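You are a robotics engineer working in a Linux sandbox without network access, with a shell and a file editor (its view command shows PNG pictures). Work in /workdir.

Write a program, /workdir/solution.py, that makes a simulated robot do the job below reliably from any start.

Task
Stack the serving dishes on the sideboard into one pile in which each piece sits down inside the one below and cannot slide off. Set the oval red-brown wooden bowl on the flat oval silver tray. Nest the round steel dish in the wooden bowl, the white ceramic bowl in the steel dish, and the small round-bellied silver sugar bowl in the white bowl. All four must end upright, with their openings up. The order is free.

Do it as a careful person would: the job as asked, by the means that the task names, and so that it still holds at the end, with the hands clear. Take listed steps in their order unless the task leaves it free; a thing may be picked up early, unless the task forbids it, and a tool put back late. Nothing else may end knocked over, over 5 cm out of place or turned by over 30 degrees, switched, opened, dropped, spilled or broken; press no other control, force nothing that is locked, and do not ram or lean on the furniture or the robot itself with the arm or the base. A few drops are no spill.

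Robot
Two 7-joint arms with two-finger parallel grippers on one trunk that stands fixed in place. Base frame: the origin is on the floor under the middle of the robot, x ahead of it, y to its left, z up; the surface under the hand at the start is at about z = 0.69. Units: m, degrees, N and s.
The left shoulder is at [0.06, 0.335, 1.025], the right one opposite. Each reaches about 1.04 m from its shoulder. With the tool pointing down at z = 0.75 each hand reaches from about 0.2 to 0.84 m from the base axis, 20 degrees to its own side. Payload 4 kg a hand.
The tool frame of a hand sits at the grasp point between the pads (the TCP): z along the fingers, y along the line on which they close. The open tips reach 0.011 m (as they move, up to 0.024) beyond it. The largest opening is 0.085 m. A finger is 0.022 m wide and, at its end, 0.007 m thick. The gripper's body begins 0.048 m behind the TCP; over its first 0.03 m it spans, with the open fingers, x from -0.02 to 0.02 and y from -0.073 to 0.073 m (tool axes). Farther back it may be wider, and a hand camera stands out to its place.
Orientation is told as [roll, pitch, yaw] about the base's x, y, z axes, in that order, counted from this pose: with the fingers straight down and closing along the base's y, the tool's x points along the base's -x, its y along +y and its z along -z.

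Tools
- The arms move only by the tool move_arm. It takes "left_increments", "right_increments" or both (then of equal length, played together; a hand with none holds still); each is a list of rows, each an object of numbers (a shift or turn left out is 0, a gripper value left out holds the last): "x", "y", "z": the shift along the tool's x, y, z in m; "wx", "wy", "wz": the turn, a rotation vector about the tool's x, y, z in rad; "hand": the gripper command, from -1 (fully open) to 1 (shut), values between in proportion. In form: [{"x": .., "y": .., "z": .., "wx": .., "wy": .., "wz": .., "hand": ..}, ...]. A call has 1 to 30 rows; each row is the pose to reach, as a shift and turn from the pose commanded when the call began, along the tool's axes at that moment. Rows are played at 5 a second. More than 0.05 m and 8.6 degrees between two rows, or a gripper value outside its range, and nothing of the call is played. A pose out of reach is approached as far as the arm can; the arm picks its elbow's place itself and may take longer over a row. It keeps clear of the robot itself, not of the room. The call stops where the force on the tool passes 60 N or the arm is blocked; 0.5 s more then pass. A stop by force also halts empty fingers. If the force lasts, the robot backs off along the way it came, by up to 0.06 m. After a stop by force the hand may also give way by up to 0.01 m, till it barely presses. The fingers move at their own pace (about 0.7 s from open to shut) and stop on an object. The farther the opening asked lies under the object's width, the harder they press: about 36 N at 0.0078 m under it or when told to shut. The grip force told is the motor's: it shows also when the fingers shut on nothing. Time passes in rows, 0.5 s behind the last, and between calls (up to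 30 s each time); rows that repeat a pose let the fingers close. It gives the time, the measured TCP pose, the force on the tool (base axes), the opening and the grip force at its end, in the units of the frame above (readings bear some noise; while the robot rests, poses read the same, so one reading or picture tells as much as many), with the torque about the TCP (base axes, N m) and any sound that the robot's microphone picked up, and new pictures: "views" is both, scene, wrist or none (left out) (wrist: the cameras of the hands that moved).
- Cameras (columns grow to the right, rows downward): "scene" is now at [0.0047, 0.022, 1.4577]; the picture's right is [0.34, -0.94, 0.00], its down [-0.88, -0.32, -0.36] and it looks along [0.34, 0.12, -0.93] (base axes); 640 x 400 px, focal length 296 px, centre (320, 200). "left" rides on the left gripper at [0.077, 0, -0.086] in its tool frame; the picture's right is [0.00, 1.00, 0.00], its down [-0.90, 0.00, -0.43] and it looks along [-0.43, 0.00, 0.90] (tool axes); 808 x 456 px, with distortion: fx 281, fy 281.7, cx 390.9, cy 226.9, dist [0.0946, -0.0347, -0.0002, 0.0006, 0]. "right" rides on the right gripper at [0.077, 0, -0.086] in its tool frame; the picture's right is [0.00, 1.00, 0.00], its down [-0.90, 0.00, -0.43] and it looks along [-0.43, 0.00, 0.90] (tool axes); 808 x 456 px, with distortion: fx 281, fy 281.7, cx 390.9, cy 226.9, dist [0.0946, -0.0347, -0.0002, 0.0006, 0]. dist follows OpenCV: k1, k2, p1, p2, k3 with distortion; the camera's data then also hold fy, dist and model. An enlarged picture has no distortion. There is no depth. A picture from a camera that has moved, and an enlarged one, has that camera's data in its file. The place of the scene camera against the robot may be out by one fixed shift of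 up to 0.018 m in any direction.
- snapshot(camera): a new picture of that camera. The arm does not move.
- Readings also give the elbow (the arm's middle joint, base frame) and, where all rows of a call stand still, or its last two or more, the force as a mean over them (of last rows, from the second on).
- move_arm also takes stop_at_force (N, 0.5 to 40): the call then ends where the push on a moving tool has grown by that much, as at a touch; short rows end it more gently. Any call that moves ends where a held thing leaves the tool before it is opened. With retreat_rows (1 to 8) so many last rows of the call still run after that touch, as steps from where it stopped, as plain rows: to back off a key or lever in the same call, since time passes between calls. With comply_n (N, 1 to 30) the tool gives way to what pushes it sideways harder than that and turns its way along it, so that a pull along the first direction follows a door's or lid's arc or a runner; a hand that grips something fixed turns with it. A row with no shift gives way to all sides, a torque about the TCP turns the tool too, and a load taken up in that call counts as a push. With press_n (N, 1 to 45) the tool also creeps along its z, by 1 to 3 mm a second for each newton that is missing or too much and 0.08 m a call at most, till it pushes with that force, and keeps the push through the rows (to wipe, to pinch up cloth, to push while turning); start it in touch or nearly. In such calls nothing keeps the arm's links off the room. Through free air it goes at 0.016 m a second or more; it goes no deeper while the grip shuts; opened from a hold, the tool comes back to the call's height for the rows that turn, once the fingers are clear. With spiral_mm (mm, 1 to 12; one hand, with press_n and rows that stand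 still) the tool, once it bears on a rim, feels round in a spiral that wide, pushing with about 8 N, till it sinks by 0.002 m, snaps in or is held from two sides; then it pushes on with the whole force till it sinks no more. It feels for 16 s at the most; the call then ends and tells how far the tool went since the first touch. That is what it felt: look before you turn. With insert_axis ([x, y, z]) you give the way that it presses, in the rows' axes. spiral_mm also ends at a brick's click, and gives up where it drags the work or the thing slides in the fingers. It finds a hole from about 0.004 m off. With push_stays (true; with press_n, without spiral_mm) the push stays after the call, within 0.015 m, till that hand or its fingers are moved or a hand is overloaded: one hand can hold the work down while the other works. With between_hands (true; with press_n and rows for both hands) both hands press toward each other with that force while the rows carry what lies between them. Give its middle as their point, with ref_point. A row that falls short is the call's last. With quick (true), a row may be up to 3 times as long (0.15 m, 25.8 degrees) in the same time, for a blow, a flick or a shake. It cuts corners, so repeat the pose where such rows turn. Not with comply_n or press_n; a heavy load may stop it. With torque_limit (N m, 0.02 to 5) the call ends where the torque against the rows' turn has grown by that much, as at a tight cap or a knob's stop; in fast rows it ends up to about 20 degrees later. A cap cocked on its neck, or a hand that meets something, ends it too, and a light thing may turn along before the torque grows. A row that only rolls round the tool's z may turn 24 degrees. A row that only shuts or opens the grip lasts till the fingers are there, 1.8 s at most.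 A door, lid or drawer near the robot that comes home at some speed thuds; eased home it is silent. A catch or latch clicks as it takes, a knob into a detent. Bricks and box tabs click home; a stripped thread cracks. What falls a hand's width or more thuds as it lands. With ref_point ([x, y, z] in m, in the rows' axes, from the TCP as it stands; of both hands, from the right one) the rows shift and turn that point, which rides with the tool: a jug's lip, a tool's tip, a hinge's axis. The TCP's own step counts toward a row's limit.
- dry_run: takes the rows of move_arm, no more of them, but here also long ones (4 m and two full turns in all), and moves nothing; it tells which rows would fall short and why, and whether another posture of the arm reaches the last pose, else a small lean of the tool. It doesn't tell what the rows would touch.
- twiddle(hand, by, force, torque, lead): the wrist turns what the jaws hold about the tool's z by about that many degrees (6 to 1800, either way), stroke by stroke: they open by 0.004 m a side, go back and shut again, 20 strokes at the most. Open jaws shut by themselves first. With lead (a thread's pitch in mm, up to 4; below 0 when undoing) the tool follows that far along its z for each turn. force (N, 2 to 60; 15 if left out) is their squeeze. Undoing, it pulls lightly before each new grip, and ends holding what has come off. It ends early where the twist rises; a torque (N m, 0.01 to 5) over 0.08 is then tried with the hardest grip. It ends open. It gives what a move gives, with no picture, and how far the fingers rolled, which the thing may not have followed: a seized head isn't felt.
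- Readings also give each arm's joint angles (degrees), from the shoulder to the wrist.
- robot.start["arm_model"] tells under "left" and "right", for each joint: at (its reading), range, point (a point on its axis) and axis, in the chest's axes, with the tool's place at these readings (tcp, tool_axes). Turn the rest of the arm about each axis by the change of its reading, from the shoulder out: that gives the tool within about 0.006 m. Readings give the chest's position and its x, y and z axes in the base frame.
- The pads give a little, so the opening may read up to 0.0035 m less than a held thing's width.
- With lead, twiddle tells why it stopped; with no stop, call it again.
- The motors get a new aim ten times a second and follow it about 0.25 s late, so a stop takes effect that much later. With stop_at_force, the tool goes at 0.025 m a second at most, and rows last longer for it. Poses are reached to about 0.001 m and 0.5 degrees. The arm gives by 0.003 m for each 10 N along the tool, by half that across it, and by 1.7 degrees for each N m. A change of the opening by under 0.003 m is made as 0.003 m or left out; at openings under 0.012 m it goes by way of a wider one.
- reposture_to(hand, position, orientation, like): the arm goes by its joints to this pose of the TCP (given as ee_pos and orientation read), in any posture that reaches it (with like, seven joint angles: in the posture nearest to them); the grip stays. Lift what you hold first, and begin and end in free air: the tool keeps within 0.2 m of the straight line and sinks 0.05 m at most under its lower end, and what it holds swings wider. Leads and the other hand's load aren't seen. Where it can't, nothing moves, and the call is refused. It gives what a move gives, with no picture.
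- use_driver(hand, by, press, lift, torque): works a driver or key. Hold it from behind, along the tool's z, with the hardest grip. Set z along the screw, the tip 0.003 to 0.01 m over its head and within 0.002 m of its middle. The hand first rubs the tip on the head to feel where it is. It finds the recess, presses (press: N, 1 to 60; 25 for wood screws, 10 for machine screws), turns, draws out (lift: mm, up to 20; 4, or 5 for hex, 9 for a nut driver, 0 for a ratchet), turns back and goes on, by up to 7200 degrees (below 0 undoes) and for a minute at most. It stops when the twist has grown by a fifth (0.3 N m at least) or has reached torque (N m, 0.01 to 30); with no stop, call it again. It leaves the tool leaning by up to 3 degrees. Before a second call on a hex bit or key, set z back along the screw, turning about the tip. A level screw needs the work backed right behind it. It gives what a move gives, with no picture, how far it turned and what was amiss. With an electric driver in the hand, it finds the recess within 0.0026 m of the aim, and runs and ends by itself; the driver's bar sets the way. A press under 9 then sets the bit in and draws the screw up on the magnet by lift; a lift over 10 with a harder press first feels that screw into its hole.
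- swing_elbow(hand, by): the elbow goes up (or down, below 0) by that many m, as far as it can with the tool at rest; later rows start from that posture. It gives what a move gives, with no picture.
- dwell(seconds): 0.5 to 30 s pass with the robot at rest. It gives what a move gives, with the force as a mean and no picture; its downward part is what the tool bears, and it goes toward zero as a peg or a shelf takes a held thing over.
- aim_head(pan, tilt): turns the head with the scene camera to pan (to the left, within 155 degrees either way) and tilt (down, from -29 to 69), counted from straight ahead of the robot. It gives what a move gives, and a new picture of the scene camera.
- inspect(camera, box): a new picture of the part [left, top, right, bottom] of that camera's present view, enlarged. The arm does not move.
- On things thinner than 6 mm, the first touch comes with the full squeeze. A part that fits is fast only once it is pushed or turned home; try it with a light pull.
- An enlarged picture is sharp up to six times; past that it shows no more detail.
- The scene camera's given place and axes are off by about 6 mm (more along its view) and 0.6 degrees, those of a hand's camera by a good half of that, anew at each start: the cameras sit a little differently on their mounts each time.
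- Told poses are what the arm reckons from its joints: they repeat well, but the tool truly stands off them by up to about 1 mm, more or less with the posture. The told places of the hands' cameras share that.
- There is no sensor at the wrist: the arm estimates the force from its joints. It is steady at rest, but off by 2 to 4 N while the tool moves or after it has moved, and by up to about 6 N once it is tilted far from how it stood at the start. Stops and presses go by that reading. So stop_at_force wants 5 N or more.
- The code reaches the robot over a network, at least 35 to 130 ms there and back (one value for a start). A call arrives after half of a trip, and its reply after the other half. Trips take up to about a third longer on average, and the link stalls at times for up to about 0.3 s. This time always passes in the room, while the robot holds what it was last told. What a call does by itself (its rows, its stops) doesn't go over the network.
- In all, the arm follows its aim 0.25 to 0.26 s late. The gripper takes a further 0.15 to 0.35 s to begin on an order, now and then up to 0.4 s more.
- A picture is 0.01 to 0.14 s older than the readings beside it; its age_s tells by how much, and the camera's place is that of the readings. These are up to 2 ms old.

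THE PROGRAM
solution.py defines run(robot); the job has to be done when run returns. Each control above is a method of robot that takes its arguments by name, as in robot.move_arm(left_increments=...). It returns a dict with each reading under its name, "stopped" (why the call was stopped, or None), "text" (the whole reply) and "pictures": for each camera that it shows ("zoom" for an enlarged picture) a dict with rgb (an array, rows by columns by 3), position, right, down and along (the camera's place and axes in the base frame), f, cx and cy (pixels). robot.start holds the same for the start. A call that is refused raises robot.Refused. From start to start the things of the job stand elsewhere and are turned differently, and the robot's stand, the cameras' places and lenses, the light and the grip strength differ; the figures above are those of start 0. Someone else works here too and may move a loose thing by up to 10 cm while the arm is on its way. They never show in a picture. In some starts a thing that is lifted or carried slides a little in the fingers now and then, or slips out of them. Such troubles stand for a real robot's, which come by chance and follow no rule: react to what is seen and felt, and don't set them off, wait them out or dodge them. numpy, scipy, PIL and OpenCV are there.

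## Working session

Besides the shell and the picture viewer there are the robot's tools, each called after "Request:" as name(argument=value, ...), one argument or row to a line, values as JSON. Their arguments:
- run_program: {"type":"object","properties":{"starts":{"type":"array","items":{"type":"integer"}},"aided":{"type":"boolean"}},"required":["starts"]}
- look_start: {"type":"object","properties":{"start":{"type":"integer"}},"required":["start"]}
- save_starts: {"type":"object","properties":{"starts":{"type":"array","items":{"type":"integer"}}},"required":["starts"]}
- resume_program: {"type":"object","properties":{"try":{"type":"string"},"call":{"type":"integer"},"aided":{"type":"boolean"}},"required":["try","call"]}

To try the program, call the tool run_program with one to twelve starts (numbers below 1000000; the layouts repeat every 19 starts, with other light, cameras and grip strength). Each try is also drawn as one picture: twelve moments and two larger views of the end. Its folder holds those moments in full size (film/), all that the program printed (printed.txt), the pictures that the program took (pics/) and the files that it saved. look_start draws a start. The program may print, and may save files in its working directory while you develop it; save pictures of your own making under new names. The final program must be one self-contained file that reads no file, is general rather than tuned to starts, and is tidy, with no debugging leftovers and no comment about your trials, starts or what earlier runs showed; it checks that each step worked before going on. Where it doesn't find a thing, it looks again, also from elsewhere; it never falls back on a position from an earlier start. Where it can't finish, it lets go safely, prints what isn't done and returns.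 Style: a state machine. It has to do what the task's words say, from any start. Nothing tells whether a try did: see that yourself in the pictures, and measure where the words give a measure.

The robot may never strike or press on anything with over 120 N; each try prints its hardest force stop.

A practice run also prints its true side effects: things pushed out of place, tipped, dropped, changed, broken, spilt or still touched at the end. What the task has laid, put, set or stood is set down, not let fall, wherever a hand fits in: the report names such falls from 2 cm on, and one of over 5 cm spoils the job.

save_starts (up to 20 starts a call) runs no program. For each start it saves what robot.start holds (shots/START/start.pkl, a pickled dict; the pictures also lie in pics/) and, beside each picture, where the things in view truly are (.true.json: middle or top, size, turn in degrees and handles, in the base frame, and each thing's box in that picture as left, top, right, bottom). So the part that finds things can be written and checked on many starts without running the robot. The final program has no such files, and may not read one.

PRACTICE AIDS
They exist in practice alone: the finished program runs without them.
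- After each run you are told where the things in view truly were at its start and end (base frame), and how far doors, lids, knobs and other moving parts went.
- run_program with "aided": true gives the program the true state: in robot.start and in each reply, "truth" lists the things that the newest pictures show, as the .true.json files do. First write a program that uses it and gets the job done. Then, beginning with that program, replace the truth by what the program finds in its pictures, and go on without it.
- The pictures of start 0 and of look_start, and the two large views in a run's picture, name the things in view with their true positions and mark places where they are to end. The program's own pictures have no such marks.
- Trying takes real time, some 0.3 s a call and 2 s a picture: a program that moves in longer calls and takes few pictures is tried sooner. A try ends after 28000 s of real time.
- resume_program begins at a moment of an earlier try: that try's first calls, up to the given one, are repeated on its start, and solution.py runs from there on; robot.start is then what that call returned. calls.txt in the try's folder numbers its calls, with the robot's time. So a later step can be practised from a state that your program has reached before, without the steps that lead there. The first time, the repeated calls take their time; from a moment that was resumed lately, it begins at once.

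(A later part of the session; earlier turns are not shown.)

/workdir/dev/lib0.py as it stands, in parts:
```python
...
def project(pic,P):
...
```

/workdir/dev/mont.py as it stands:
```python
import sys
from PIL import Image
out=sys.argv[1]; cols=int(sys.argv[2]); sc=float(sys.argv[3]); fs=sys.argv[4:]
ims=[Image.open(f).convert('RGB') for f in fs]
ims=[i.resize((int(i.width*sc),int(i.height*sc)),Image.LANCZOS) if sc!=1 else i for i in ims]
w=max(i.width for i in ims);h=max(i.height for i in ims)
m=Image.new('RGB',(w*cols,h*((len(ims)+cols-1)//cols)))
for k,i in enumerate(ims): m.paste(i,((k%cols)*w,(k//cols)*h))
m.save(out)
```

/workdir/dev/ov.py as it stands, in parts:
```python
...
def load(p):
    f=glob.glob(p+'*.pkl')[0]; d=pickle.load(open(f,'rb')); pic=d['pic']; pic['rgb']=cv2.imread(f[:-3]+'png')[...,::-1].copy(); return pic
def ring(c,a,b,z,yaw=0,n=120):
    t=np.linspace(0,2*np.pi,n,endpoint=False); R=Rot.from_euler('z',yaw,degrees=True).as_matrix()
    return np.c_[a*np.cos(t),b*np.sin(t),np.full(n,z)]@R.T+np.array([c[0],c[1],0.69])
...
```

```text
truly, at the end (base frame, m): wooden bowl middle [0.394, -0.199, 0.719], turned -98.0 degrees; silver tray middle [0.381, 0.126, 0.695], turned -92.0 degrees; steel parts dish middle [0.37, -0.47, 0.711], turned -90.0 degrees; wooden bowl top [0.394, -0.199, 0.698], turned -98.0 degrees; water bowl middle [0.544, -0.536, 0.719], turned -86.0 degrees; parts dish top [0.37, -0.47, 0.704], turned -90.0 degrees; silver sugar bowl middle [0.382, 0.464, 0.729], turned 177.0 degrees; water bowl top [0.544, -0.536, 0.695], turned -86.0 degrees; top left small parts cabinet drawer middle [0.559, -0.725, 0.938], slid to 0.0 (shut 0.0, open 0.125); loudspeaker middle [0.549, 0.314, 0.825], turned -93.0 degrees; speaker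 volume knob middle [0.455, 0.349, 0.736], turned to 0.0 degrees (shut 0.0, open 270.0); second left small parts cabinet drawer middle [0.559, -0.725, 0.865], slid to 0.0 (shut 0.0, open 0.125); pepper shaker middle [0.552, -0.381, 0.734], turned -90.0 degrees
truly, parts that move: top left small parts cabinet drawer slides from 0 (shut) to 125 (open) mm: 0 at the start, 0 to 0 on the way, 0 at the end; second left small parts cabinet drawer slides from 0 (shut) to 125 (open) mm: 0 at the start, 0 to 0 on the way, 0 at the end; top second small parts cabinet drawer slides from 0 (shut) to 125 (open) mm: 0 at the start, 0 to 0 on the way, 0 at the end; third left small parts cabinet drawer slides from 0 (shut) to 125 (open) mm: 0 at the start, 0 to 0 on the way, 0 at the end; second second small parts cabinet drawer slides from 0 (shut) to 125 (open) mm: 0 at the start, 0 to 0 on the way, 0 at the end; third second small parts cabinet drawer slides from 0 (shut) to 125 (open) mm: 0 at the start, 0 to 0 on the way, 0 at the end; bottom left small parts cabinet drawer slides from 0 (shut) to 125 (open) mm: 0 at the start, 0 to 0 on the way, 0 at the end; top third small parts cabinet drawer slides from 0 (shut) to 125 (open) mm: 0 at the start, 0 to 0 on the way, 0 at the end
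go left [ 0.354 -0.043  1.1  ] -> [0.3535, -0.0426, 1.0997] [0.0, -0.1, -0.1] F [-0.7, 0.2, -0.2] M [0.12, -0.02, -0.15] w 0.0852 0.1 [41.1, 23.5, -17.4, 68.1, 6.9, 89.4, 122.8] None
go right [ 0.462 -0.578  1.1  ] -> [0.4622, -0.5774, 1.1003] [0.0, 0.0, -0.1] F [2.3, 0.6, -0.7] M [-0.02, 0.27, 0.0] w 0.0852 0.1 [-11.5, 23.4, 33.2, 69.8, -12.6, 90.3, -137.7] None
go left [0.34 0.5  1.1 ] -> [0.3403, 0.4998, 1.0999] [-0.2, -5.1, 15.0] F [-2.1, -1.1, 0.5] M [0.32, -0.29, -0.11] w 0.0852 0.1 [60.1, -19.0, 71.6, 99.8, 18.4, 81.6, 174.4] None
go right [ 0.34 -0.45  1.1 ] -> [0.3399, -0.4501, 1.0994] [-0.1, -4.9, -14.9] F [1.5, -1.8, 1.5] M [0.33, 0.16, -0.04] w 0.0852 0.2 [6.8, -6.1, 27.5, 101.9, 2.4, 78.6, -174.6] None
t 9.7 {'silver tray': [np.float64(0.381), np.float64(0.126), np.float64(0.695)], 'wooden bowl': [np.float64(0.394), np.float64(-0.199), np.float64(0.719)], 'steel parts dish': [np.float64(0.37), np.float64(-0.47), np.float64(0.711)], 'water bowl': [np.float64(0.544), np.float64(-0.536), np.float64(0.719)], 'silver sugar bowl': [np.float64(0.382), np.float64(0.464), np.float64(0.729)]}

start 36: the program ran to its end; ended at 10 s after 7 calls; force stops 0; side effects: none; picture: runs/005_start36/film.png
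truly, at the start (base frame, m): wooden bowl middle [0.425, -0.311, 0.719], turned -89.0 degrees; silver tray middle [0.431, 0.126, 0.695], turned -92.0 degrees; steel parts dish middle [0.429, -0.581, 0.711], turned -3.0 degrees; wooden bowl top [0.425, -0.311, 0.698], turned -89.0 degrees; water bowl middle [0.619, -0.591, 0.719], turned -82.0 degrees; parts dish top [0.429, -0.581, 0.704], turned -3.0 degrees; silver sugar bowl middle [0.382, 0.353, 0.729], turned 40.0 degrees; water bowl top [0.619, -0.591, 0.695], turned -82.0 degrees; top left small parts cabinet drawer middle [0.609, -0.725, 0.938], slid to 0.0 (shut 0.0, open 0.125); second left small parts cabinet drawer middle [0.609, -0.725, 0.865], slid to 0.0 (shut 0.0, open 0.125); third left small parts cabinet drawer middle [0.609, -0.725, 0.792], slid to 0.0 (shut 0.0, open 0.125); top second small parts cabinet drawer middle [0.609, -0.822, 0.938], slid to 0.0 (shut 0.0, open 0.125); second second small parts cabinet drawer middle [0.609, -0.822, 0.865], slid to 0.0 (shut 0.0, open 0.125); bottom left small parts cabinet drawer middle [0.609, -0.725, 0.719], slid to 0.0 (shut 0.0, open 0.125); third second small parts cabinet drawer middle [0.609, -0.822, 0.792], slid to 0.0 (shut 0.0, open 0.125); moth sticker middle [0.365, -0.055, 0.691], its own corners [[0.36, -0.009, 0.69], [0.32, -0.067, 0.69], [0.369, -0.101, 0.69], [0.409, -0.044, 0.69]], 100% lying open
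truly, at the end (base frame, m): wooden bowl middle [0.425, -0.311, 0.719], turned -89.0 degrees; silver tray middle [0.431, 0.126, 0.695], turned -92.0 degrees; steel parts dish middle [0.429, -0.581, 0.711], turned -3.0 degrees; wooden bowl top [0.425, -0.311, 0.698], turned -89.0 degrees; water bowl middle [0.619, -0.591, 0.719], turned -82.0 degrees; parts dish top [0.429, -0.581, 0.704], turned -3.0 degrees; silver sugar bowl middle [0.382, 0.353, 0.729], turned 40.0 degrees; water bowl top [0.619, -0.591, 0.695], turned -82.0 degrees; top left small parts cabinet drawer middle [0.609, -0.725, 0.938], slid to 0.0 (shut 0.0, open 0.125); loudspeaker middle [0.599, 0.314, 0.825], turned -93.0 degrees; speaker volume knob middle [0.505, 0.349, 0.736], turned to 0.0 degrees (shut 0.0, open 270.0)
truly, parts that move: top left small parts cabinet drawer slides from 0 (shut) to 125 (open) mm: 0 at the start, 0 to 0 on the way, 0 at the end; second left small parts cabinet drawer slides from 0 (shut) to 125 (open) mm: 0 at the start, 0 to 0 on the way, 0 at the end; third left small parts cabinet drawer slides from 0 (shut) to 125 (open) mm: 0 at the start, 0 to 0 on the way, 0 at the end; top second small parts cabinet drawer slides from 0 (shut) to 125 (open) mm: 0 at the start, 0 to 0 on the way, 0 at the end; second second small parts cabinet drawer slides from 0 (shut) to 125 (open) mm: 0 at the start, 0 to 0 on the way, 0 at the end; bottom left small parts cabinet drawer slides from 0 (shut) to 125 (open) mm: 0 at the start, 0 to 0 on the way, 0 at the end; third second small parts cabinet drawer slides from 0 (shut) to 125 (open) mm: 0 at the start, 0 to 0 on the way, 0 at the end; speaker volume knob turns from 0 (shut) to 270 (open) degrees: 0 at the start,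 0 to 0 on the way, 0 at the end
go left [ 0.354 -0.04   1.1  ] -> [0.354, -0.0397, 1.1005] [0.0, 0.0, 0.0] F [0.1, 1.4, 0.2] M [-0.26, 0.03, -0.12] w 0.0853 0.1 [52.7, 22.0, 2.1, 68.9, -0.8, 89.1, 129.3] None
go right [ 0.492 -0.589  1.1  ] -> [0.4917, -0.5891, 1.0999] [-0.1, -0.2, 0.0] F [-0.1, 1.0, -3.5] M [-0.12, -0.12, -0.01] w 0.0853 0.0 [-12.1, 28.3, 35.2, 62.9, -16.0, 93.1, -136.9] None
go left [0.34 0.5  1.1 ] -> [0.3398, 0.4999, 1.0996] [-0.2, -5.0, 14.8] F [0.9, 0.1, 1.9] M [-0.01, 0.04, 0.04] w 0.0853 0.1 [59.3, -18.3, 71.8, 99.8, 17.5, 81.3, 175.6] None
go right [ 0.34 -0.45  1.1 ] -> [0.3399, -0.4498, 1.1002] [0.1, -5.2, -14.9] F [2.6, 0.5, -1.4] M [-0.13, 0.3, 0.02] w 0.0853 0.1 [10.4, -6.7, 30.6, 102.2, 2.9, 78.4, -175.3] None
t 9.7 {'silver tray': [np.float64(0.431), np.float64(0.126), np.float64(0.695)], 'wooden bowl': [np.float64(0.425), np.float64(-0.311), np.float64(0.719)], 'steel parts dish': [np.float64(0.429), np.float64(-0.581), np.float64(0.711)], 'water bowl': [np.float64(0.619), np.float64(-0.591), np.float64(0.719)], 'silver sugar bowl': [np.float64(0.382), np.float64(0.353), np.float64(0.729)]}

start 37: the program ran to its end; ended at 9 s after 7 calls; force stops 0; side effects: none; picture: runs/005_start37/film.png
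truly, at the start (base frame, m): wooden bowl middle [0.394, -0.099, 0.719], turned -98.0 degrees; silver tray middle [0.348, 0.284, 0.695], turned -94.0 degrees; steel parts dish middle [0.37, -0.37, 0.711], turned -90.0 degrees; wooden bowl top [0.394, -0.099, 0.698], turned -98.0 degrees; water bowl middle [0.407, -0.555, 0.719], turned 162.0 degrees; parts dish top [0.37, -0.37, 0.704], turned -90.0 degrees; silver sugar bowl middle [0.327, 0.579, 0.729], turned 29.0 degrees; water bowl top [0.407, -0.555, 0.695], turned 162.0 degrees; top left small parts cabinet drawer middle [0.559, -0.625, 0.938], slid to 0.0 (shut 0.0, open 0.125); second left small parts cabinet drawer middle [0.559, -0.625, 0.865], slid to 0.0 (shut 0.0, open 0.125); moth sticker middle [0.315, 0.045, 0.691], its own corners [[0.31, 0.091, 0.69], [0.27, 0.033, 0.69], [0.319, -0.001, 0.69], [0.359, 0.056, 0.69]], 100% lying open; sealed napkin carton middle [0.538, 0.135, 0.764], turned -87.0 degrees; top second small parts cabinet drawer middle [0.559, -0.722, 0.938], slid to 0.0 (shut 0.0, open 0.125); third left small parts cabinet drawer middle [0.559, -0.625, 0.792], slid to 0.0 (shut 0.0, open 0.125); napkin stand middle [0.538, 0.14, 0.767], turned -87.0 degrees; candle lantern middle [0.6, -0.097, 0.792], turned -86.0 degrees
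truly, at the end (base frame, m): wooden bowl middle [0.394, -0.099, 0.719], turned -98.0 degrees; silver tray middle [0.348, 0.284, 0.695], turned -94.0 degrees; steel parts dish middle [0.37, -0.37, 0.711], turned -90.0 degrees; wooden bowl top [0.394, -0.099, 0.698], turned -98.0 degrees; water bowl middle [0.407, -0.555, 0.719], turned 162.0 degrees; parts dish top [0.37, -0.37, 0.704], turned -90.0 degrees; silver sugar bowl middle [0.327, 0.579, 0.729], turned 29.0 degrees; water bowl top [0.407, -0.555, 0.695], turned 162.0 degrees; top left small parts cabinet drawer middle [0.559, -0.625, 0.938], slid to 0.0 (shut 0.0, open 0.125); loudspeaker middle [0.549, 0.414, 0.825], turned -93.0 degrees; second left small parts cabinet drawer middle [0.559, -0.625, 0.865], slid to 0.0 (shut 0.0, open 0.125); speaker volume knob middle [0.455, 0.449, 0.736], turned to 0.0 degrees (shut 0.0, open 270.0); top second small parts cabinet drawer middle [0.559, -0.722, 0.938], slid to 0.0 (shut 0.0, open 0.125); third left small parts cabinet drawer middle [0.559, -0.625, 0.792], slid to 0.0 (shut 0.0, open 0.125); second second small parts cabinet drawer middle [0.559, -0.722, 0.865], slid to 0.0 (shut 0.0, open 0.125)
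truly, parts that move: top left small parts cabinet drawer slides from 0 (shut) to 125 (open) mm: 0 at the start, 0 to 0 on the way, 0 at the end; second left small parts cabinet drawer slides from 0 (shut) to 125 (open) mm: 0 at the start, 0 to 0 on the way, 0 at the end; top second small parts cabinet drawer slides from 0 (shut) to 125 (open) mm: 0 at the start, 0 to 0 on the way, 0 at the end; third left small parts cabinet drawer slides from 0 (shut) to 125 (open) mm: 0 at the start, 0 to 0 on the way, 0 at the end; second second small parts cabinet drawer slides from 0 (shut) to 125 (open) mm: 0 at the start, 0 to 0 on the way, 0 at the end; bottom left small parts cabinet drawer slides from 0 (shut) to 125 (open) mm: 0 at the start, 0 to 0 on the way, 0 at the end; speaker volume knob turns from 0 (shut) to 270 (open) degrees: 0 at the start, 0 to 0 on the way, 0 at the end
go left [ 0.356 -0.     1.1  ] -> [0.3557, 0.0001, 1.1004] [0.0, -0.1, -0.1] F [0.2, 0.0, 2.3] M [0.16, 0.12, -0.04] w 0.0851 0.0 [47.8, 17.8, -0.2, 75.0, 0.1, 87.1, 132.1] None
go right [ 0.444 -0.426  1.1  ] -> [0.4436, -0.4263, 1.1] [0.0, -0.1, -0.1] F [-0.6, -1.4, -0.2] M [0.25, -0.22, -0.04] w 0.0851 0.1 [32.0, 16.3, 62.9, 85.4, -14.6, 87.0, -149.4] None
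go left [0.34 0.5  1.1 ] -> [0.3397, 0.4994, 1.0997] [-0.1, -4.9, 15.0] F [0.4, -1.9, -0.5] M [0.3, 0.27, 0.04] w 0.0851 0.1 [59.3, -18.3, 71.6, 99.8, 17.7, 81.4, 175.2] None
go right [ 0.34 -0.45  1.1 ] -> [0.3396, -0.4498, 1.1005] [0.0, -5.0, -15.1] F [0.7, -0.6, 0.5] M [0.36, 0.14, -0.05] w 0.0851 0.1 [8.5, -6.4, 29.0, 101.9, 2.7, 78.7, -175.1] None
t 9.4 {'silver tray': [np.float64(0.348), np.float64(0.284), np.float64(0.695)], 'wooden bowl': [np.float64(0.394), np.float64(-0.099), np.float64(0.719)], 'steel parts dish': [np.float64(0.37), np.float64(-0.37), np.float64(0.711)], 'water bowl': [np.float64(0.407), np.float64(-0.555), np.float64(0.719)], 'silver sugar bowl': [np.float64(0.327), np.float64(0.579), np.float64(0.729)]}
```

```bash
cd /workdir/runs; python3 ../dev/mont.py /workdir/dev/a.png 4 0.5 $(for s in 19 20 21 22 26 27 28 30 31 32 36 37; do echo 005_start$s/v02*png 005_start$s/v01*png; done)
```

```text
(no output)
```

View /workdir/dev/a.png

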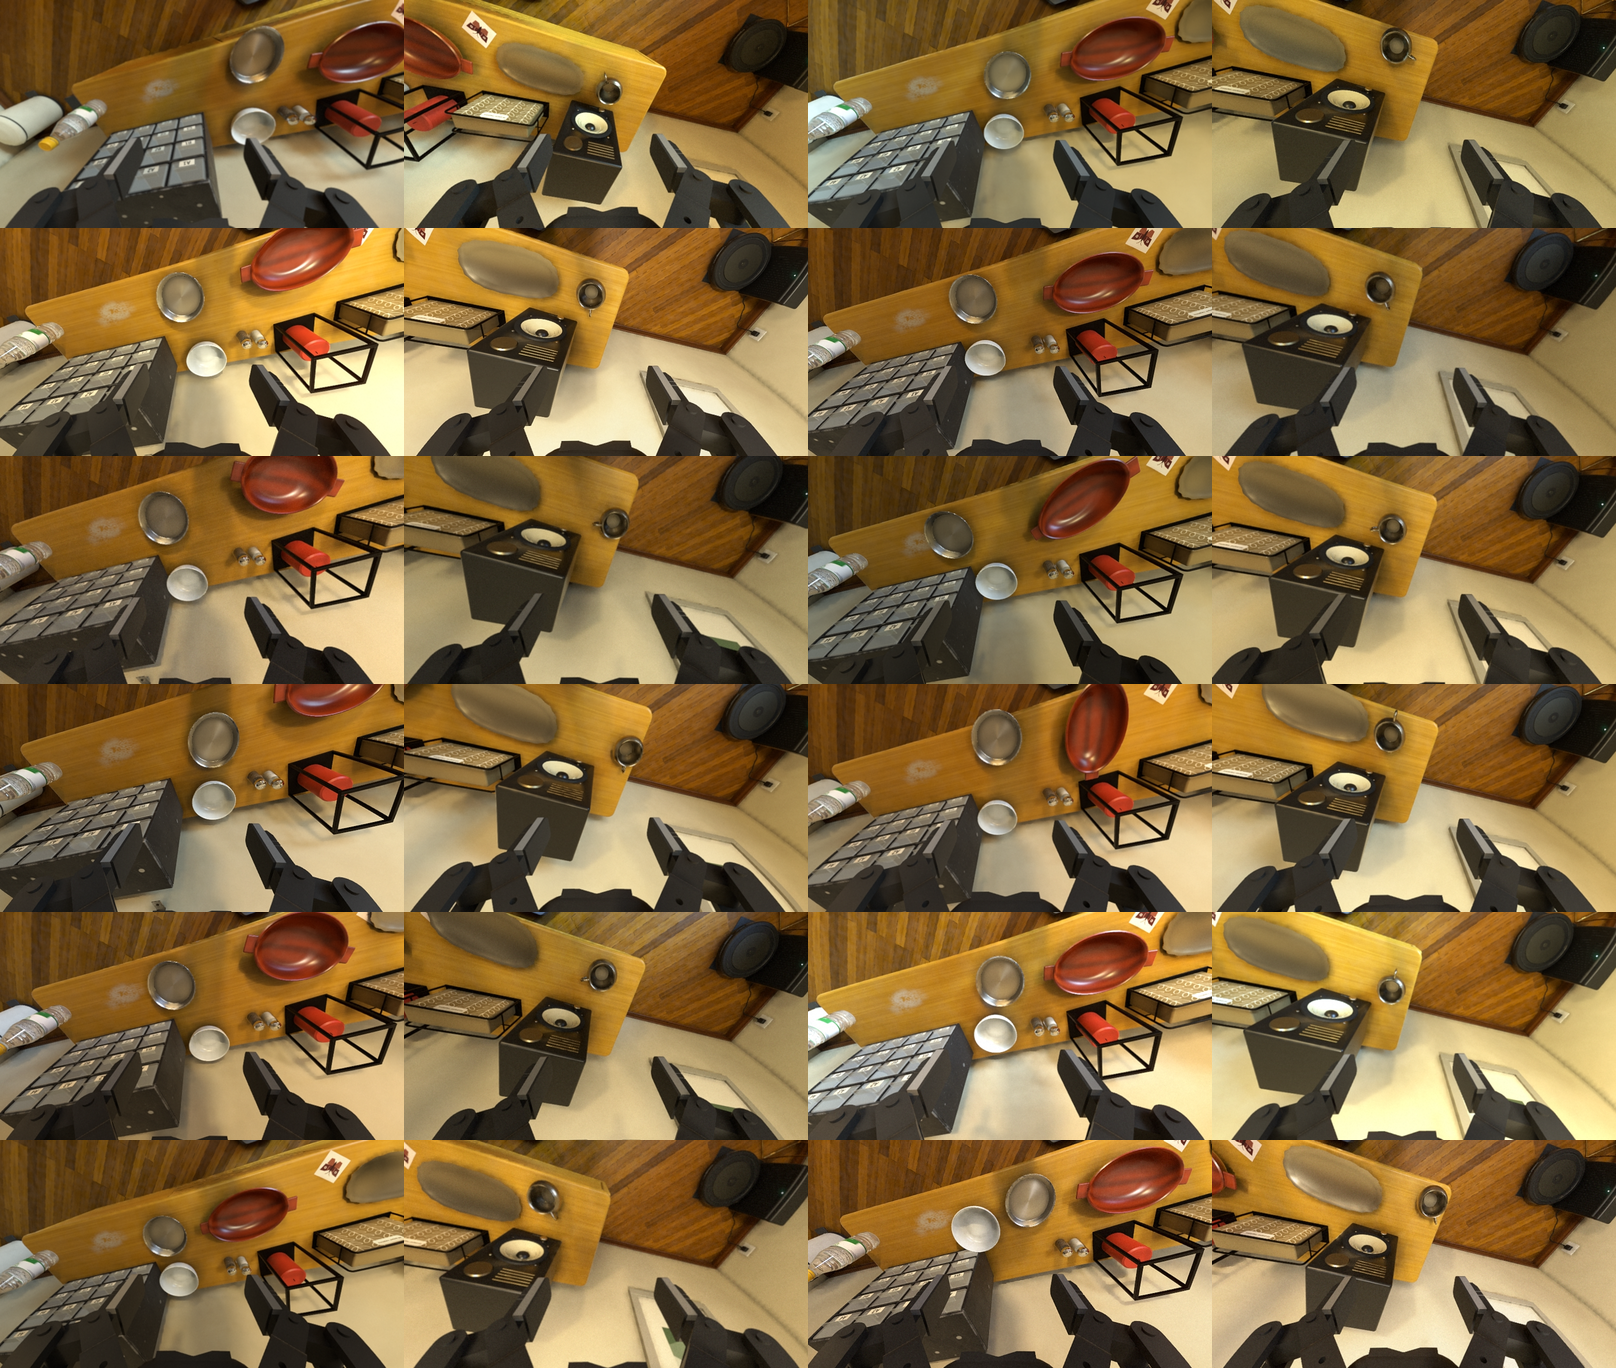

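```bash
cd /workdir && cat > dev/col.py <<'E'
import sys; sys.path.insert(0,'/workdir/dev')
from ov import *
import json
def items():
    for s in range(19):
        st=pickle.load(open(f'/workdir/shots/{s}/start.pkl','rb')); th={}
        for c in ['scene','left','right']:
            for t in json.load(open(f'/workdir/shots/{s}/pics/000_{c}.true.json'))['things']:
                if 'centre' in t: th[t['name']]=t
        yield s,st,th
TH={s:th for s,st,th in items()}
pickle.dump(TH,open('/workdir/dev/truth19.pkl','wb'))
def stat(pic,P):
    uv=project(pic,P); ok=(uv[:,0]>0)&(uv[:,0]<807)&(uv[:,1]>0)&(uv[:,1]<275)
    if ok.mean()<0.7: return None
    c=cv2.GaussianBlur(pic['rgb'],(0,0),1)[uv[ok,1].astype(int),uv[ok,0].astype(int)].astype(float)+1
    q=lambda v:'%.2f/%.2f/%.2f'%tuple(np.percentile(v,[5,50,95]))
    return 'g/r '+q(c[:,1]/c[:,0])+' b/r '+q(c[:,2]/c[:,0])+' r %3d/%3d/%3d'%tuple(np.percentile(c[:,0],[5,50,95]))
for s in [19,21,26,28,32,36]:
    th=TH[s%19]
    for v in('v01','v02'):
        pic=load(f'/workdir/runs/005_start{s}/{v}'); print(s,v,pic['f'])
        for n,a,b,h in[('silver tray',.13,.06,.01),('wooden bowl',.115,.07,.058),('steel parts dish',.072,.072,.042),('water bowl',.074,.074,.059),('silver sugar bowl',.025,.025,.077)]:
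            t=th[n]; P=np.vstack([ring(t['centre'],a*k,b*k,h,t['yaw']) for k in(.3,.55,.75,.9)])
            r=stat(pic,P)
            if r: print('   %-18s'%n,r)
            if r and n in('silver tray','steel parts dish'): print('   %-18s'%'table',stat(pic,ring(t['centre'],a+.03,b+.025,0,t['yaw'])))
E
python3 dev/col.py; python3 - <<'E'
import pickle
for s in range(19):
    p=pickle.load(open(f'/workdir/shots/{s}/start.pkl','rb'))['pictures']
    print(round(p['left']['f']),round(p['right']['f']),p['left']['rgb'].shape[:2],p['left']['dist'][:2],end=' | ')
E
```

```text
19 v01 281.0
   silver tray        g/r 0.78/0.79/0.84 b/r 0.40/0.44/0.51 r 103/129/148
   table              g/r 0.65/0.72/0.77 b/r 0.13/0.20/0.26 r  98/168/208
   steel parts dish   g/r 0.40/0.67/0.84 b/r 0.15/0.23/0.55 r  28/113/195
   table              None
   silver sugar bowl  g/r 0.76/0.81/0.95 b/r 0.35/0.46/0.67 r  36/ 71/ 99
19 v02 281.0
   wooden bowl        g/r 0.26/0.43/0.75 b/r 0.07/0.20/0.69 r  53/ 89/135
   steel parts dish   g/r 0.78/0.80/0.88 b/r 0.47/0.51/0.66 r  56/107/151
   table              g/r 0.62/0.71/0.81 b/r 0.14/0.26/0.58 r  77/118/174
   water bowl         g/r 0.88/0.94/0.99 b/r 0.65/0.78/0.91 r 100/151/197
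21 v01 281.0
   silver tray        g/r 0.80/0.82/0.85 b/r 0.48/0.50/0.59 r 109/142/166
   table              g/r 0.70/0.72/0.78 b/r 0.18/0.22/0.42 r 136/205/239
   water bowl         g/r 0.68/0.82/0.90 b/r 0.24/0.52/0.72 r  39/155/221
   silver sugar bowl  g/r 0.73/0.82/0.88 b/r 0.33/0.53/0.74 r  50/ 88/138
21 v02 281.0
   wooden bowl        g/r 0.32/0.46/0.70 b/r 0.08/0.28/0.56 r  98/169/231
   steel parts dish   g/r 0.85/0.87/0.97 b/r 0.59/0.62/0.85 r 107/150/221
   table              g/r 0.62/0.69/0.71 b/r 0.14/0.20/0.23 r 129/167/210
26 v01 281.0
   silver tray        g/r 0.82/0.84/0.87 b/r 0.48/0.55/0.60 r  72/ 86/104
   table              None
   silver sugar bowl  g/r 0.80/0.85/0.95 b/r 0.44/0.57/0.83 r  37/ 80/110
26 v02 281.0
   wooden bowl        g/r 0.29/0.44/0.64 b/r 0.07/0.26/0.52 r  74/130/171
   steel parts dish   g/r 0.83/0.85/0.88 b/r 0.58/0.61/0.70 r  64/104/131
   table              g/r 0.65/0.66/0.92 b/r 0.14/0.18/0.81 r 105/140/177
   water bowl         g/r 0.94/0.95/0.97 b/r 0.79/0.82/0.88 r 115/176/212
28 v01 281.0
   silver tray        g/r 0.80/0.81/0.82 b/r 0.48/0.50/0.52 r  95/114/137
   table              g/r 0.64/0.67/0.72 b/r 0.13/0.16/0.23 r 124/152/169
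   water bowl         g/r 0.71/0.78/0.91 b/r 0.22/0.43/0.71 r  44/138/209
   silver sugar bowl  g/r 0.72/0.79/0.89 b/r 0.30/0.45/0.70 r  43/ 72/141
28 v02 281.0
   steel parts dish   g/r 0.84/0.85/0.91 b/r 0.58/0.60/0.76 r  71/121/148
   table              g/r 0.64/0.67/0.71 b/r 0.14/0.18/0.26 r  86/123/158
   water bowl         g/r 0.92/0.96/1.02 b/r 0.71/0.81/1.01 r 105/162/213
32 v01 281.0
   silver tray        g/r 0.83/0.84/0.88 b/r 0.49/0.52/0.61 r 109/135/154
   table              g/r 0.72/0.79/0.83 b/r 0.18/0.27/0.52 r 129/215/252
   silver sugar bowl  g/r 0.81/0.85/0.95 b/r 0.44/0.53/0.76 r  49/119/154
32 v02 281.0
   wooden bowl        g/r 0.33/0.44/0.77 b/r 0.11/0.25/0.63 r  90/155/222
   steel parts dish   g/r 0.81/0.83/1.00 b/r 0.54/0.57/1.00 r  92/150/229
   table              g/r 0.66/0.72/0.76 b/r 0.19/0.26/0.43 r 112/174/197
   water bowl         g/r 0.95/0.96/1.00 b/r 0.79/0.84/1.00 r 162/225/256
36 v01 281.0
   silver tray        g/r 0.77/0.79/0.82 b/r 0.44/0.47/0.55 r  94/112/132
   table              g/r 0.67/0.70/0.78 b/r 0.15/0.20/0.47 r 118/185/211
   wooden bowl        g/r 0.67/0.69/0.86 b/r 0.15/0.22/0.61 r  93/165/200
   silver sugar bowl  g/r 0.73/0.82/0.93 b/r 0.36/0.54/0.84 r  35/ 65/ 96
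36 v02 281.0
   wooden bowl        g/r 0.26/0.43/0.64 b/r 0.05/0.23/0.51 r  62/107/133
   steel parts dish   g/r 0.83/0.85/0.94 b/r 0.55/0.59/0.85 r  66/102/157
   table              g/r 0.66/0.68/0.94 b/r 0.15/0.20/0.86 r  94/135/181
   silver sugar bowl  g/r 0.30/0.66/0.92 b/r 0.08/0.18/0.78 r  42/107/132
281 281 (456, 808) [ 0.0946 -0.0347] | 281 281 (456, 808) [ 0.0946 -0.0347] | 281 281 (456, 808) [ 0.0946 -0.0347] | 281 281 (456, 808) [ 0.0946 -0.0347] | 281 281 (456, 808) [ 0.0946 -0.0347] | 281 281 (456, 808) [ 0.0946 -0.0347] | 281 281 (456, 808) [ 0.0946 -0.0347] | 281 281 (456, 808) [ 0.0946 -0.0347] | 281 281 (456, 808) [ 0.0946 -0.0347] | 281 281 (456, 808) [ 0.0946 -0.0347] | 281 281 (456, 808) [ 0.0946 -0.0347] | 281 281 (456, 808) [ 0.0946 -0.0347] | 281 281 (456, 808) [ 0.0946 -0.0347] | 281 281 (456, 808) [ 0.0946 -0.0347] | 281 281 (456, 808) [ 0.0946 -0.0347] | 281 281 (456, 808) [ 0.0946 -0.0347] | 281 281 (456, 808) [ 0.0946 -0.0347] | 281 281 (456, 808) [ 0.0946 -0.0347] | 281 281 (456, 808) [ 0.0946 -0.0347] | 
```

```bash
cd /workdir; ls; ls dev runs; cat dev/lib0.py; cat dev/e3.py; cat dev/ov.py; cat dev/e4.py
```

```text
dev
pics
runs
shots
solution.py
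start0
dev:
a.png
b.png
col.py
e1.py
e2.py
e3.py
e4.py
lib0.py
m0.png
m12.png
m18.png
m6.png
mont.py
ov.py
sum.py
truth19.pkl

runs:
002_start0
003_start0
004_start0
005_start19
005_start20
005_start21
005_start22
005_start26
005_start27
005_start28
005_start30
005_start31
005_start32
005_start36
005_start37
import numpy as np, pickle, cv2, time
from scipy.spatial.transform import Rotation as Rot
DOWN = np.diag([-1.0, 1.0, -1.0])
def rpy(r,p,y): return Rot.from_euler('xyz',[r,p,y],degrees=True).as_matrix()@DOWN
class Dev:
    def __init__(s, robot):
        s.r=robot; s.last=robot.start; s.truth={}; s.note(robot.start); s.n=0
    def note(s, rep):
        s.last=rep
        for t in rep.get('truth',[]) or []:
            if 'centre' in t: s.truth[t['name']]=t
        return rep
    def pose(s,h):
        return np.array(s.last[h+'_ee_pos']), rpy(*s.last[h+'_orientation'])
    def rows(s,h,p,R,step=0.04,turn=7.0,hand=None):
        p0,R0=s.pose(h)
        d=R0.T@(np.asarray(p)-p0); w=Rot.from_matrix(R0.T@R).as_rotvec()
        n=int(max(1,np.ceil(np.linalg.norm(d)/step),np.ceil(np.degrees(np.linalg.norm(w))/turn)))
        out=[]
        for i in range(1,n+1):
            a=i/n
            row=dict(zip(('x','y','z','wx','wy','wz'),map(float,np.r_[d*a,w*a])))
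            if hand is not None: row['hand']=hand
            out.append(row)
        return out
    def go(s,h,p,R=None,step=0.04,turn=7.0,hand=None,**kw):
        if R is None: R=s.pose(h)[1]
        for k in range(6):
            rows=s.rows(h,p,R,step,turn,hand)
            rep=s.note(s.r.move_arm(**{h+'_increments':rows[:30]},**kw))
            if len(rows)<=30 or rep['stopped']: break
        print('go',h,np.round(p,3),'->',rep[h+'_ee_pos'],rep[h+'_orientation'],'F',rep[h+'_wrist_force'],'M',rep[h+'_moment'],'w',rep[h+'_grip_width'],rep[h+'_grip_force'],rep[h+'_joint angles'],rep['stopped'])
        return rep
    def grip(s,h,width):
        v=float(np.clip(1-2*width/0.085,-1,1))
        rep=s.note(s.r.move_arm(**{h+'_increments':[{'hand':v}]*2}))
        print('grip',h,width,'->',rep[h+'_ee_pos'],rep[h+'_orientation'],'F',rep[h+'_wrist_force'],'M',rep[h+'_moment'],'w',rep[h+'_grip_width'],rep[h+'_grip_force'],rep['stopped'])
        return rep
    def snap(s,c,tag=''):
        rep=s.r.snapshot(camera=c); 
        s.save(rep,c,tag); return rep
    def zoom(s,c,box,tag=''):
        rep=s.r.inspect(camera=c,box=[int(b) for b in box]); s.save(rep,'zoom',tag); return rep
    def save(s,rep,c,tag):
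        for t in rep.get('truth',[]) or []:
            if 'centre' in t: s.truth[t['name']]=t
        s.n+=1
        pic=dict(rep['pictures'][c]); rgb=pic.pop('rgb')
        cv2.imwrite(f'v{s.n:02d}_{tag}.png',rgb[...,::-1])
        pickle.dump(dict(pic=pic,truth=rep.get('truth'),read={k:v for k,v in s.last.items() if k not in('pictures',)}),open(f'v{s.n:02d}_{tag}.pkl','wb'))
def project(pic,P):
    d=np.atleast_2d(P)-pic['position']
    x,y,z=d@pic['right'],d@pic['down'],d@pic['along']
    x=x/z;y=y/z
    if 'dist' in pic and pic['dist'] is not None:
        k1,k2,p1,p2,k3=pic['dist']; r2=x*x+y*y; k=1+k1*r2+k2*r2*r2+k3*r2**3
        x,y=x*k+2*p1*x*y+p2*(r2+2*x*x), y*k+p1*(r2+2*y*y)+2*p2*x*y
    return np.c_[pic['cx']+pic['f']*x,pic['cy']+pic.get('fy',pic['f'])*y]
Z=np.array([0,0,1.0])
def rimpose(c,az,rad,ztop,lean,depth,flip):
    n=np.array([np.cos(np.radians(az)),np.sin(np.radians(az)),0]); l=np.radians(lean)
    z=-(np.sin(l)*n+np.cos(l)*Z); y=flip*(np.cos(l)*n-np.sin(l)*Z); x=np.cross(y,z)
    p=np.array([c[0],c[1],ztop])+rad*n+z*(depth-0.024)
    return p,np.c_[x,y,z]
NAMES=['silver tray','wooden bowl','steel parts dish','water bowl','silver sugar bowl']
def run(robot):
    d=Dev(robot)
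    T=lambda n: np.array(d.truth[n]['centre'])
    def tell(tag):
        rep=d.note(robot.dwell(seconds=0.5))
        print('--',tag,'L',rep['left_wrist_force'],rep['left_moment'],'R',rep['right_wrist_force'],rep['right_moment'])
        r=robot.snapshot(camera='scene')
        for t in r['truth']:
            if t['name'] in NAMES and 'centre' in t: d.truth[t['name']]=t; print('     ',t['name'],t['centre'],t['yaw'],'tilt',t['tilt'],t['foot_top_z'])
    def move(h,name,pick,place,lift,width,shut=0.0,out=0.03):
        p,R=pick
        d.go(h,[p[0],p[1],0.9],R,hand=1-2*width/0.085)
        d.go(h,p-R[:,2]*0.05,R); tell('before')
        d.go(h,p,R,step=0.015); d.snap(h,'pre')
        d.grip(h,shut); tell('gripped')
        d.go(h,p+Z*lift,R,step=0.02); tell('lifted'); d.snap(h,'held')
        q,Q=place
        d.go(h,[q[0],q[1],p[2]+lift],Q,step=0.03); tell('over')
        d.go(h,q+Z*0.02,Q,step=0.02); tell('near')
        d.go(h,q-Z*0.03,Q,step=0.004,stop_at_force=5); tell('down'); d.snap(h,'down')
        d.grip(h,out); tell('open')
        p,R=d.pose(h); d.go(h,p-R[:,2]*0.06,step=0.02); d.go(h,d.pose(h)[0]+Z*0.04); tell('free'); d.snap(h,'free')
    d.go('left',[0.40,0.55,1.05]); robot.aim_head(pan=10,tilt=62)
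    d.go('right',[0.40,-0.3,1.0])
    w=d.truth['wooden bowl']; t=d.truth['silver tray']
    move('right','wooden bowl',rimpose(T('wooden bowl'),w['yaw']-90,0.074,0.748,15,0.02,-1),rimpose(T('silver tray'),t['yaw']-90,0.074,0.751,15,0.02,-1),0.05,0.045)
    d.go('right',[0.35,0.1,0.92]); d.go('right',[0.38,-0.3,0.92],rpy(0,0,0))
    wy=d.truth['wooden bowl']['yaw']
    move('right','steel',rimpose(T('steel parts dish'),wy,0.073,0.732,13,0.022,-1),rimpose(T('wooden bowl'),wy,0.073,0.732+0.04,13,0.022,-1),0.09,0.04,out=0.022)
    d.go('right',[0.35,0.1,0.92]); d.go('right',[0.40,-0.3,0.92],rpy(0,0,-90))
    top=d.truth['steel parts dish']['foot_top_z'][0]
    move('right','white',rimpose(T('water bowl'),180,0.076,0.749,8,0.017,-1),rimpose(T('steel parts dish'),-90,0.076,top+0.01+0.059,8,0.017,-1),0.13,0.04,out=0.022)
    d.go('right',[0.35,0.1,0.95]); d.go('right',[0.40,-0.3,0.95],rpy(0,0,0))
    s=d.truth['silver sugar bowl']; a=np.radians(s['yaw']); c=T('silver sugar bowl')-0.012*np.array([np.cos(a),np.sin(a),0])
    R=rpy(0,0,s['yaw']%180)
    foot=d.truth['water bowl']['foot_top_z'][0]; b=T('water bowl')
    move('left','sugar',(np.array([c[0],c[1],0.769]),R),(np.array([b[0],b[1],foot+0.005+0.079]),R),0.14,0.085,out=0.085)
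    d.go('left',[0.35,0.45,1.0]); tell('end')
    r=robot.snapshot(camera='scene'); px=project(r['pictures']['scene'],T('water bowl'))[0]
    d.zoom('scene',[px[0]-80,px[1]-50,px[0]+80,px[1]+50],'end')
import sys; sys.path.insert(0,'/workdir/dev')
from lib0 import *
import glob
def load(p):
    f=glob.glob(p+'*.pkl')[0]; d=pickle.load(open(f,'rb')); pic=d['pic']; pic['rgb']=cv2.imread(f[:-3]+'png')[...,::-1].copy(); return pic
def ring(c,a,b,z,yaw=0,n=120):
    t=np.linspace(0,2*np.pi,n,endpoint=False); R=Rot.from_euler('z',yaw,degrees=True).as_matrix()
    return np.c_[a*np.cos(t),b*np.sin(t),np.full(n,z)]@R.T+np.array([c[0],c[1],0.69])
def draw(pic,rings,col=(0,255,0)):
    im=pic['rgb'].copy()
    for r in rings:
        for p in project(pic,r): cv2.circle(im,(int(round(p[0]*16)),int(round(p[1]*16))),8,col,-1,cv2.LINE_AA,4)
    return im
def mont(ims,cols,out='/workdir/dev/a.png'):
    h=max(i.shape[0] for i in ims);w=max(i.shape[1] for i in ims)
    m=np.zeros((h*((len(ims)+cols-1)//cols),w*cols,3),np.uint8)
    for k,i in enumerate(ims): m[(k//cols)*h:(k//cols)*h+i.shape[0],(k%cols)*w:(k%cols)*w+i.shape[1]]=i
    cv2.imwrite(out,m[...,::-1])
if __name__=='__main__':
    A='/workdir/runs/002_start0/';B='/workdir/runs/003_start0/'
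    ims=[]
    c=(0.415+0.012*.866,0.549+0.006)
    rs=[ring(c,r,r,z,n=60) for r,z in[(0.036,0.077),(0.033,0.068),(0.041,0.055),(0.0445,0.04),(0.04,0.022),(0.027,0.0)]]
    ims+=[draw(load(A+'v02'),rs),draw(load(A+'v04'),rs)]
    c=(0.375,-0.277); rs=[ring(c,r,r,z) for r,z in[(0.074,0.042),(0.06,0.004)]]
    ims+=[draw(load(A+'v14'),rs),draw(load(A+'v16'),rs)]
    c=(0.622,-0.306); rs=[ring(c,r,r,z) for r,z in[(0.077,0.059),(0.072,0.04),(0.061,0.02),(0.04,0)]]
    ims+=[draw(load(A+'v20'),rs)]
    c=(0.444,0.001); rs=[ring(c,a,b,z,-98) for a,b,z in[(0.12,0.0765,0.058),(0.113,0.072,0.04),(0.096,0.061,0.02),(0.06,0.04,0)]]
    ims+=[draw(load(B+'v08'),rs),draw(load(B+'v06'),rs[:1]),draw(load(B+'v10'),rs[:1])]
    mont(ims,2)
NAMES=['silver tray','wooden bowl','steel parts dish','water bowl','silver sugar bowl']
def run(robot):
    d=Dev(robot)
    pr=print
    T=lambda n: np.array(d.truth[n]['centre'])
    for h in('left','right'):
        p,R=d.pose(h); d.go(h,[p[0]-0.02,p[1],1.10])
    d.go('left',[0.34,0.50,1.10],rpy(0,-5,15))
    d.go('right',[0.34,-0.45,1.10],rpy(0,-5,-15))
    d.snap('left','surveyL'); d.snap('right','surveyR')
    rep=d.note(robot.aim_head(pan=0,tilt=62)); d.save(rep,'scene','scene')
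    print('t',rep['t'],{n:list(T(n)) for n in NAMES if n in d.truth})
```

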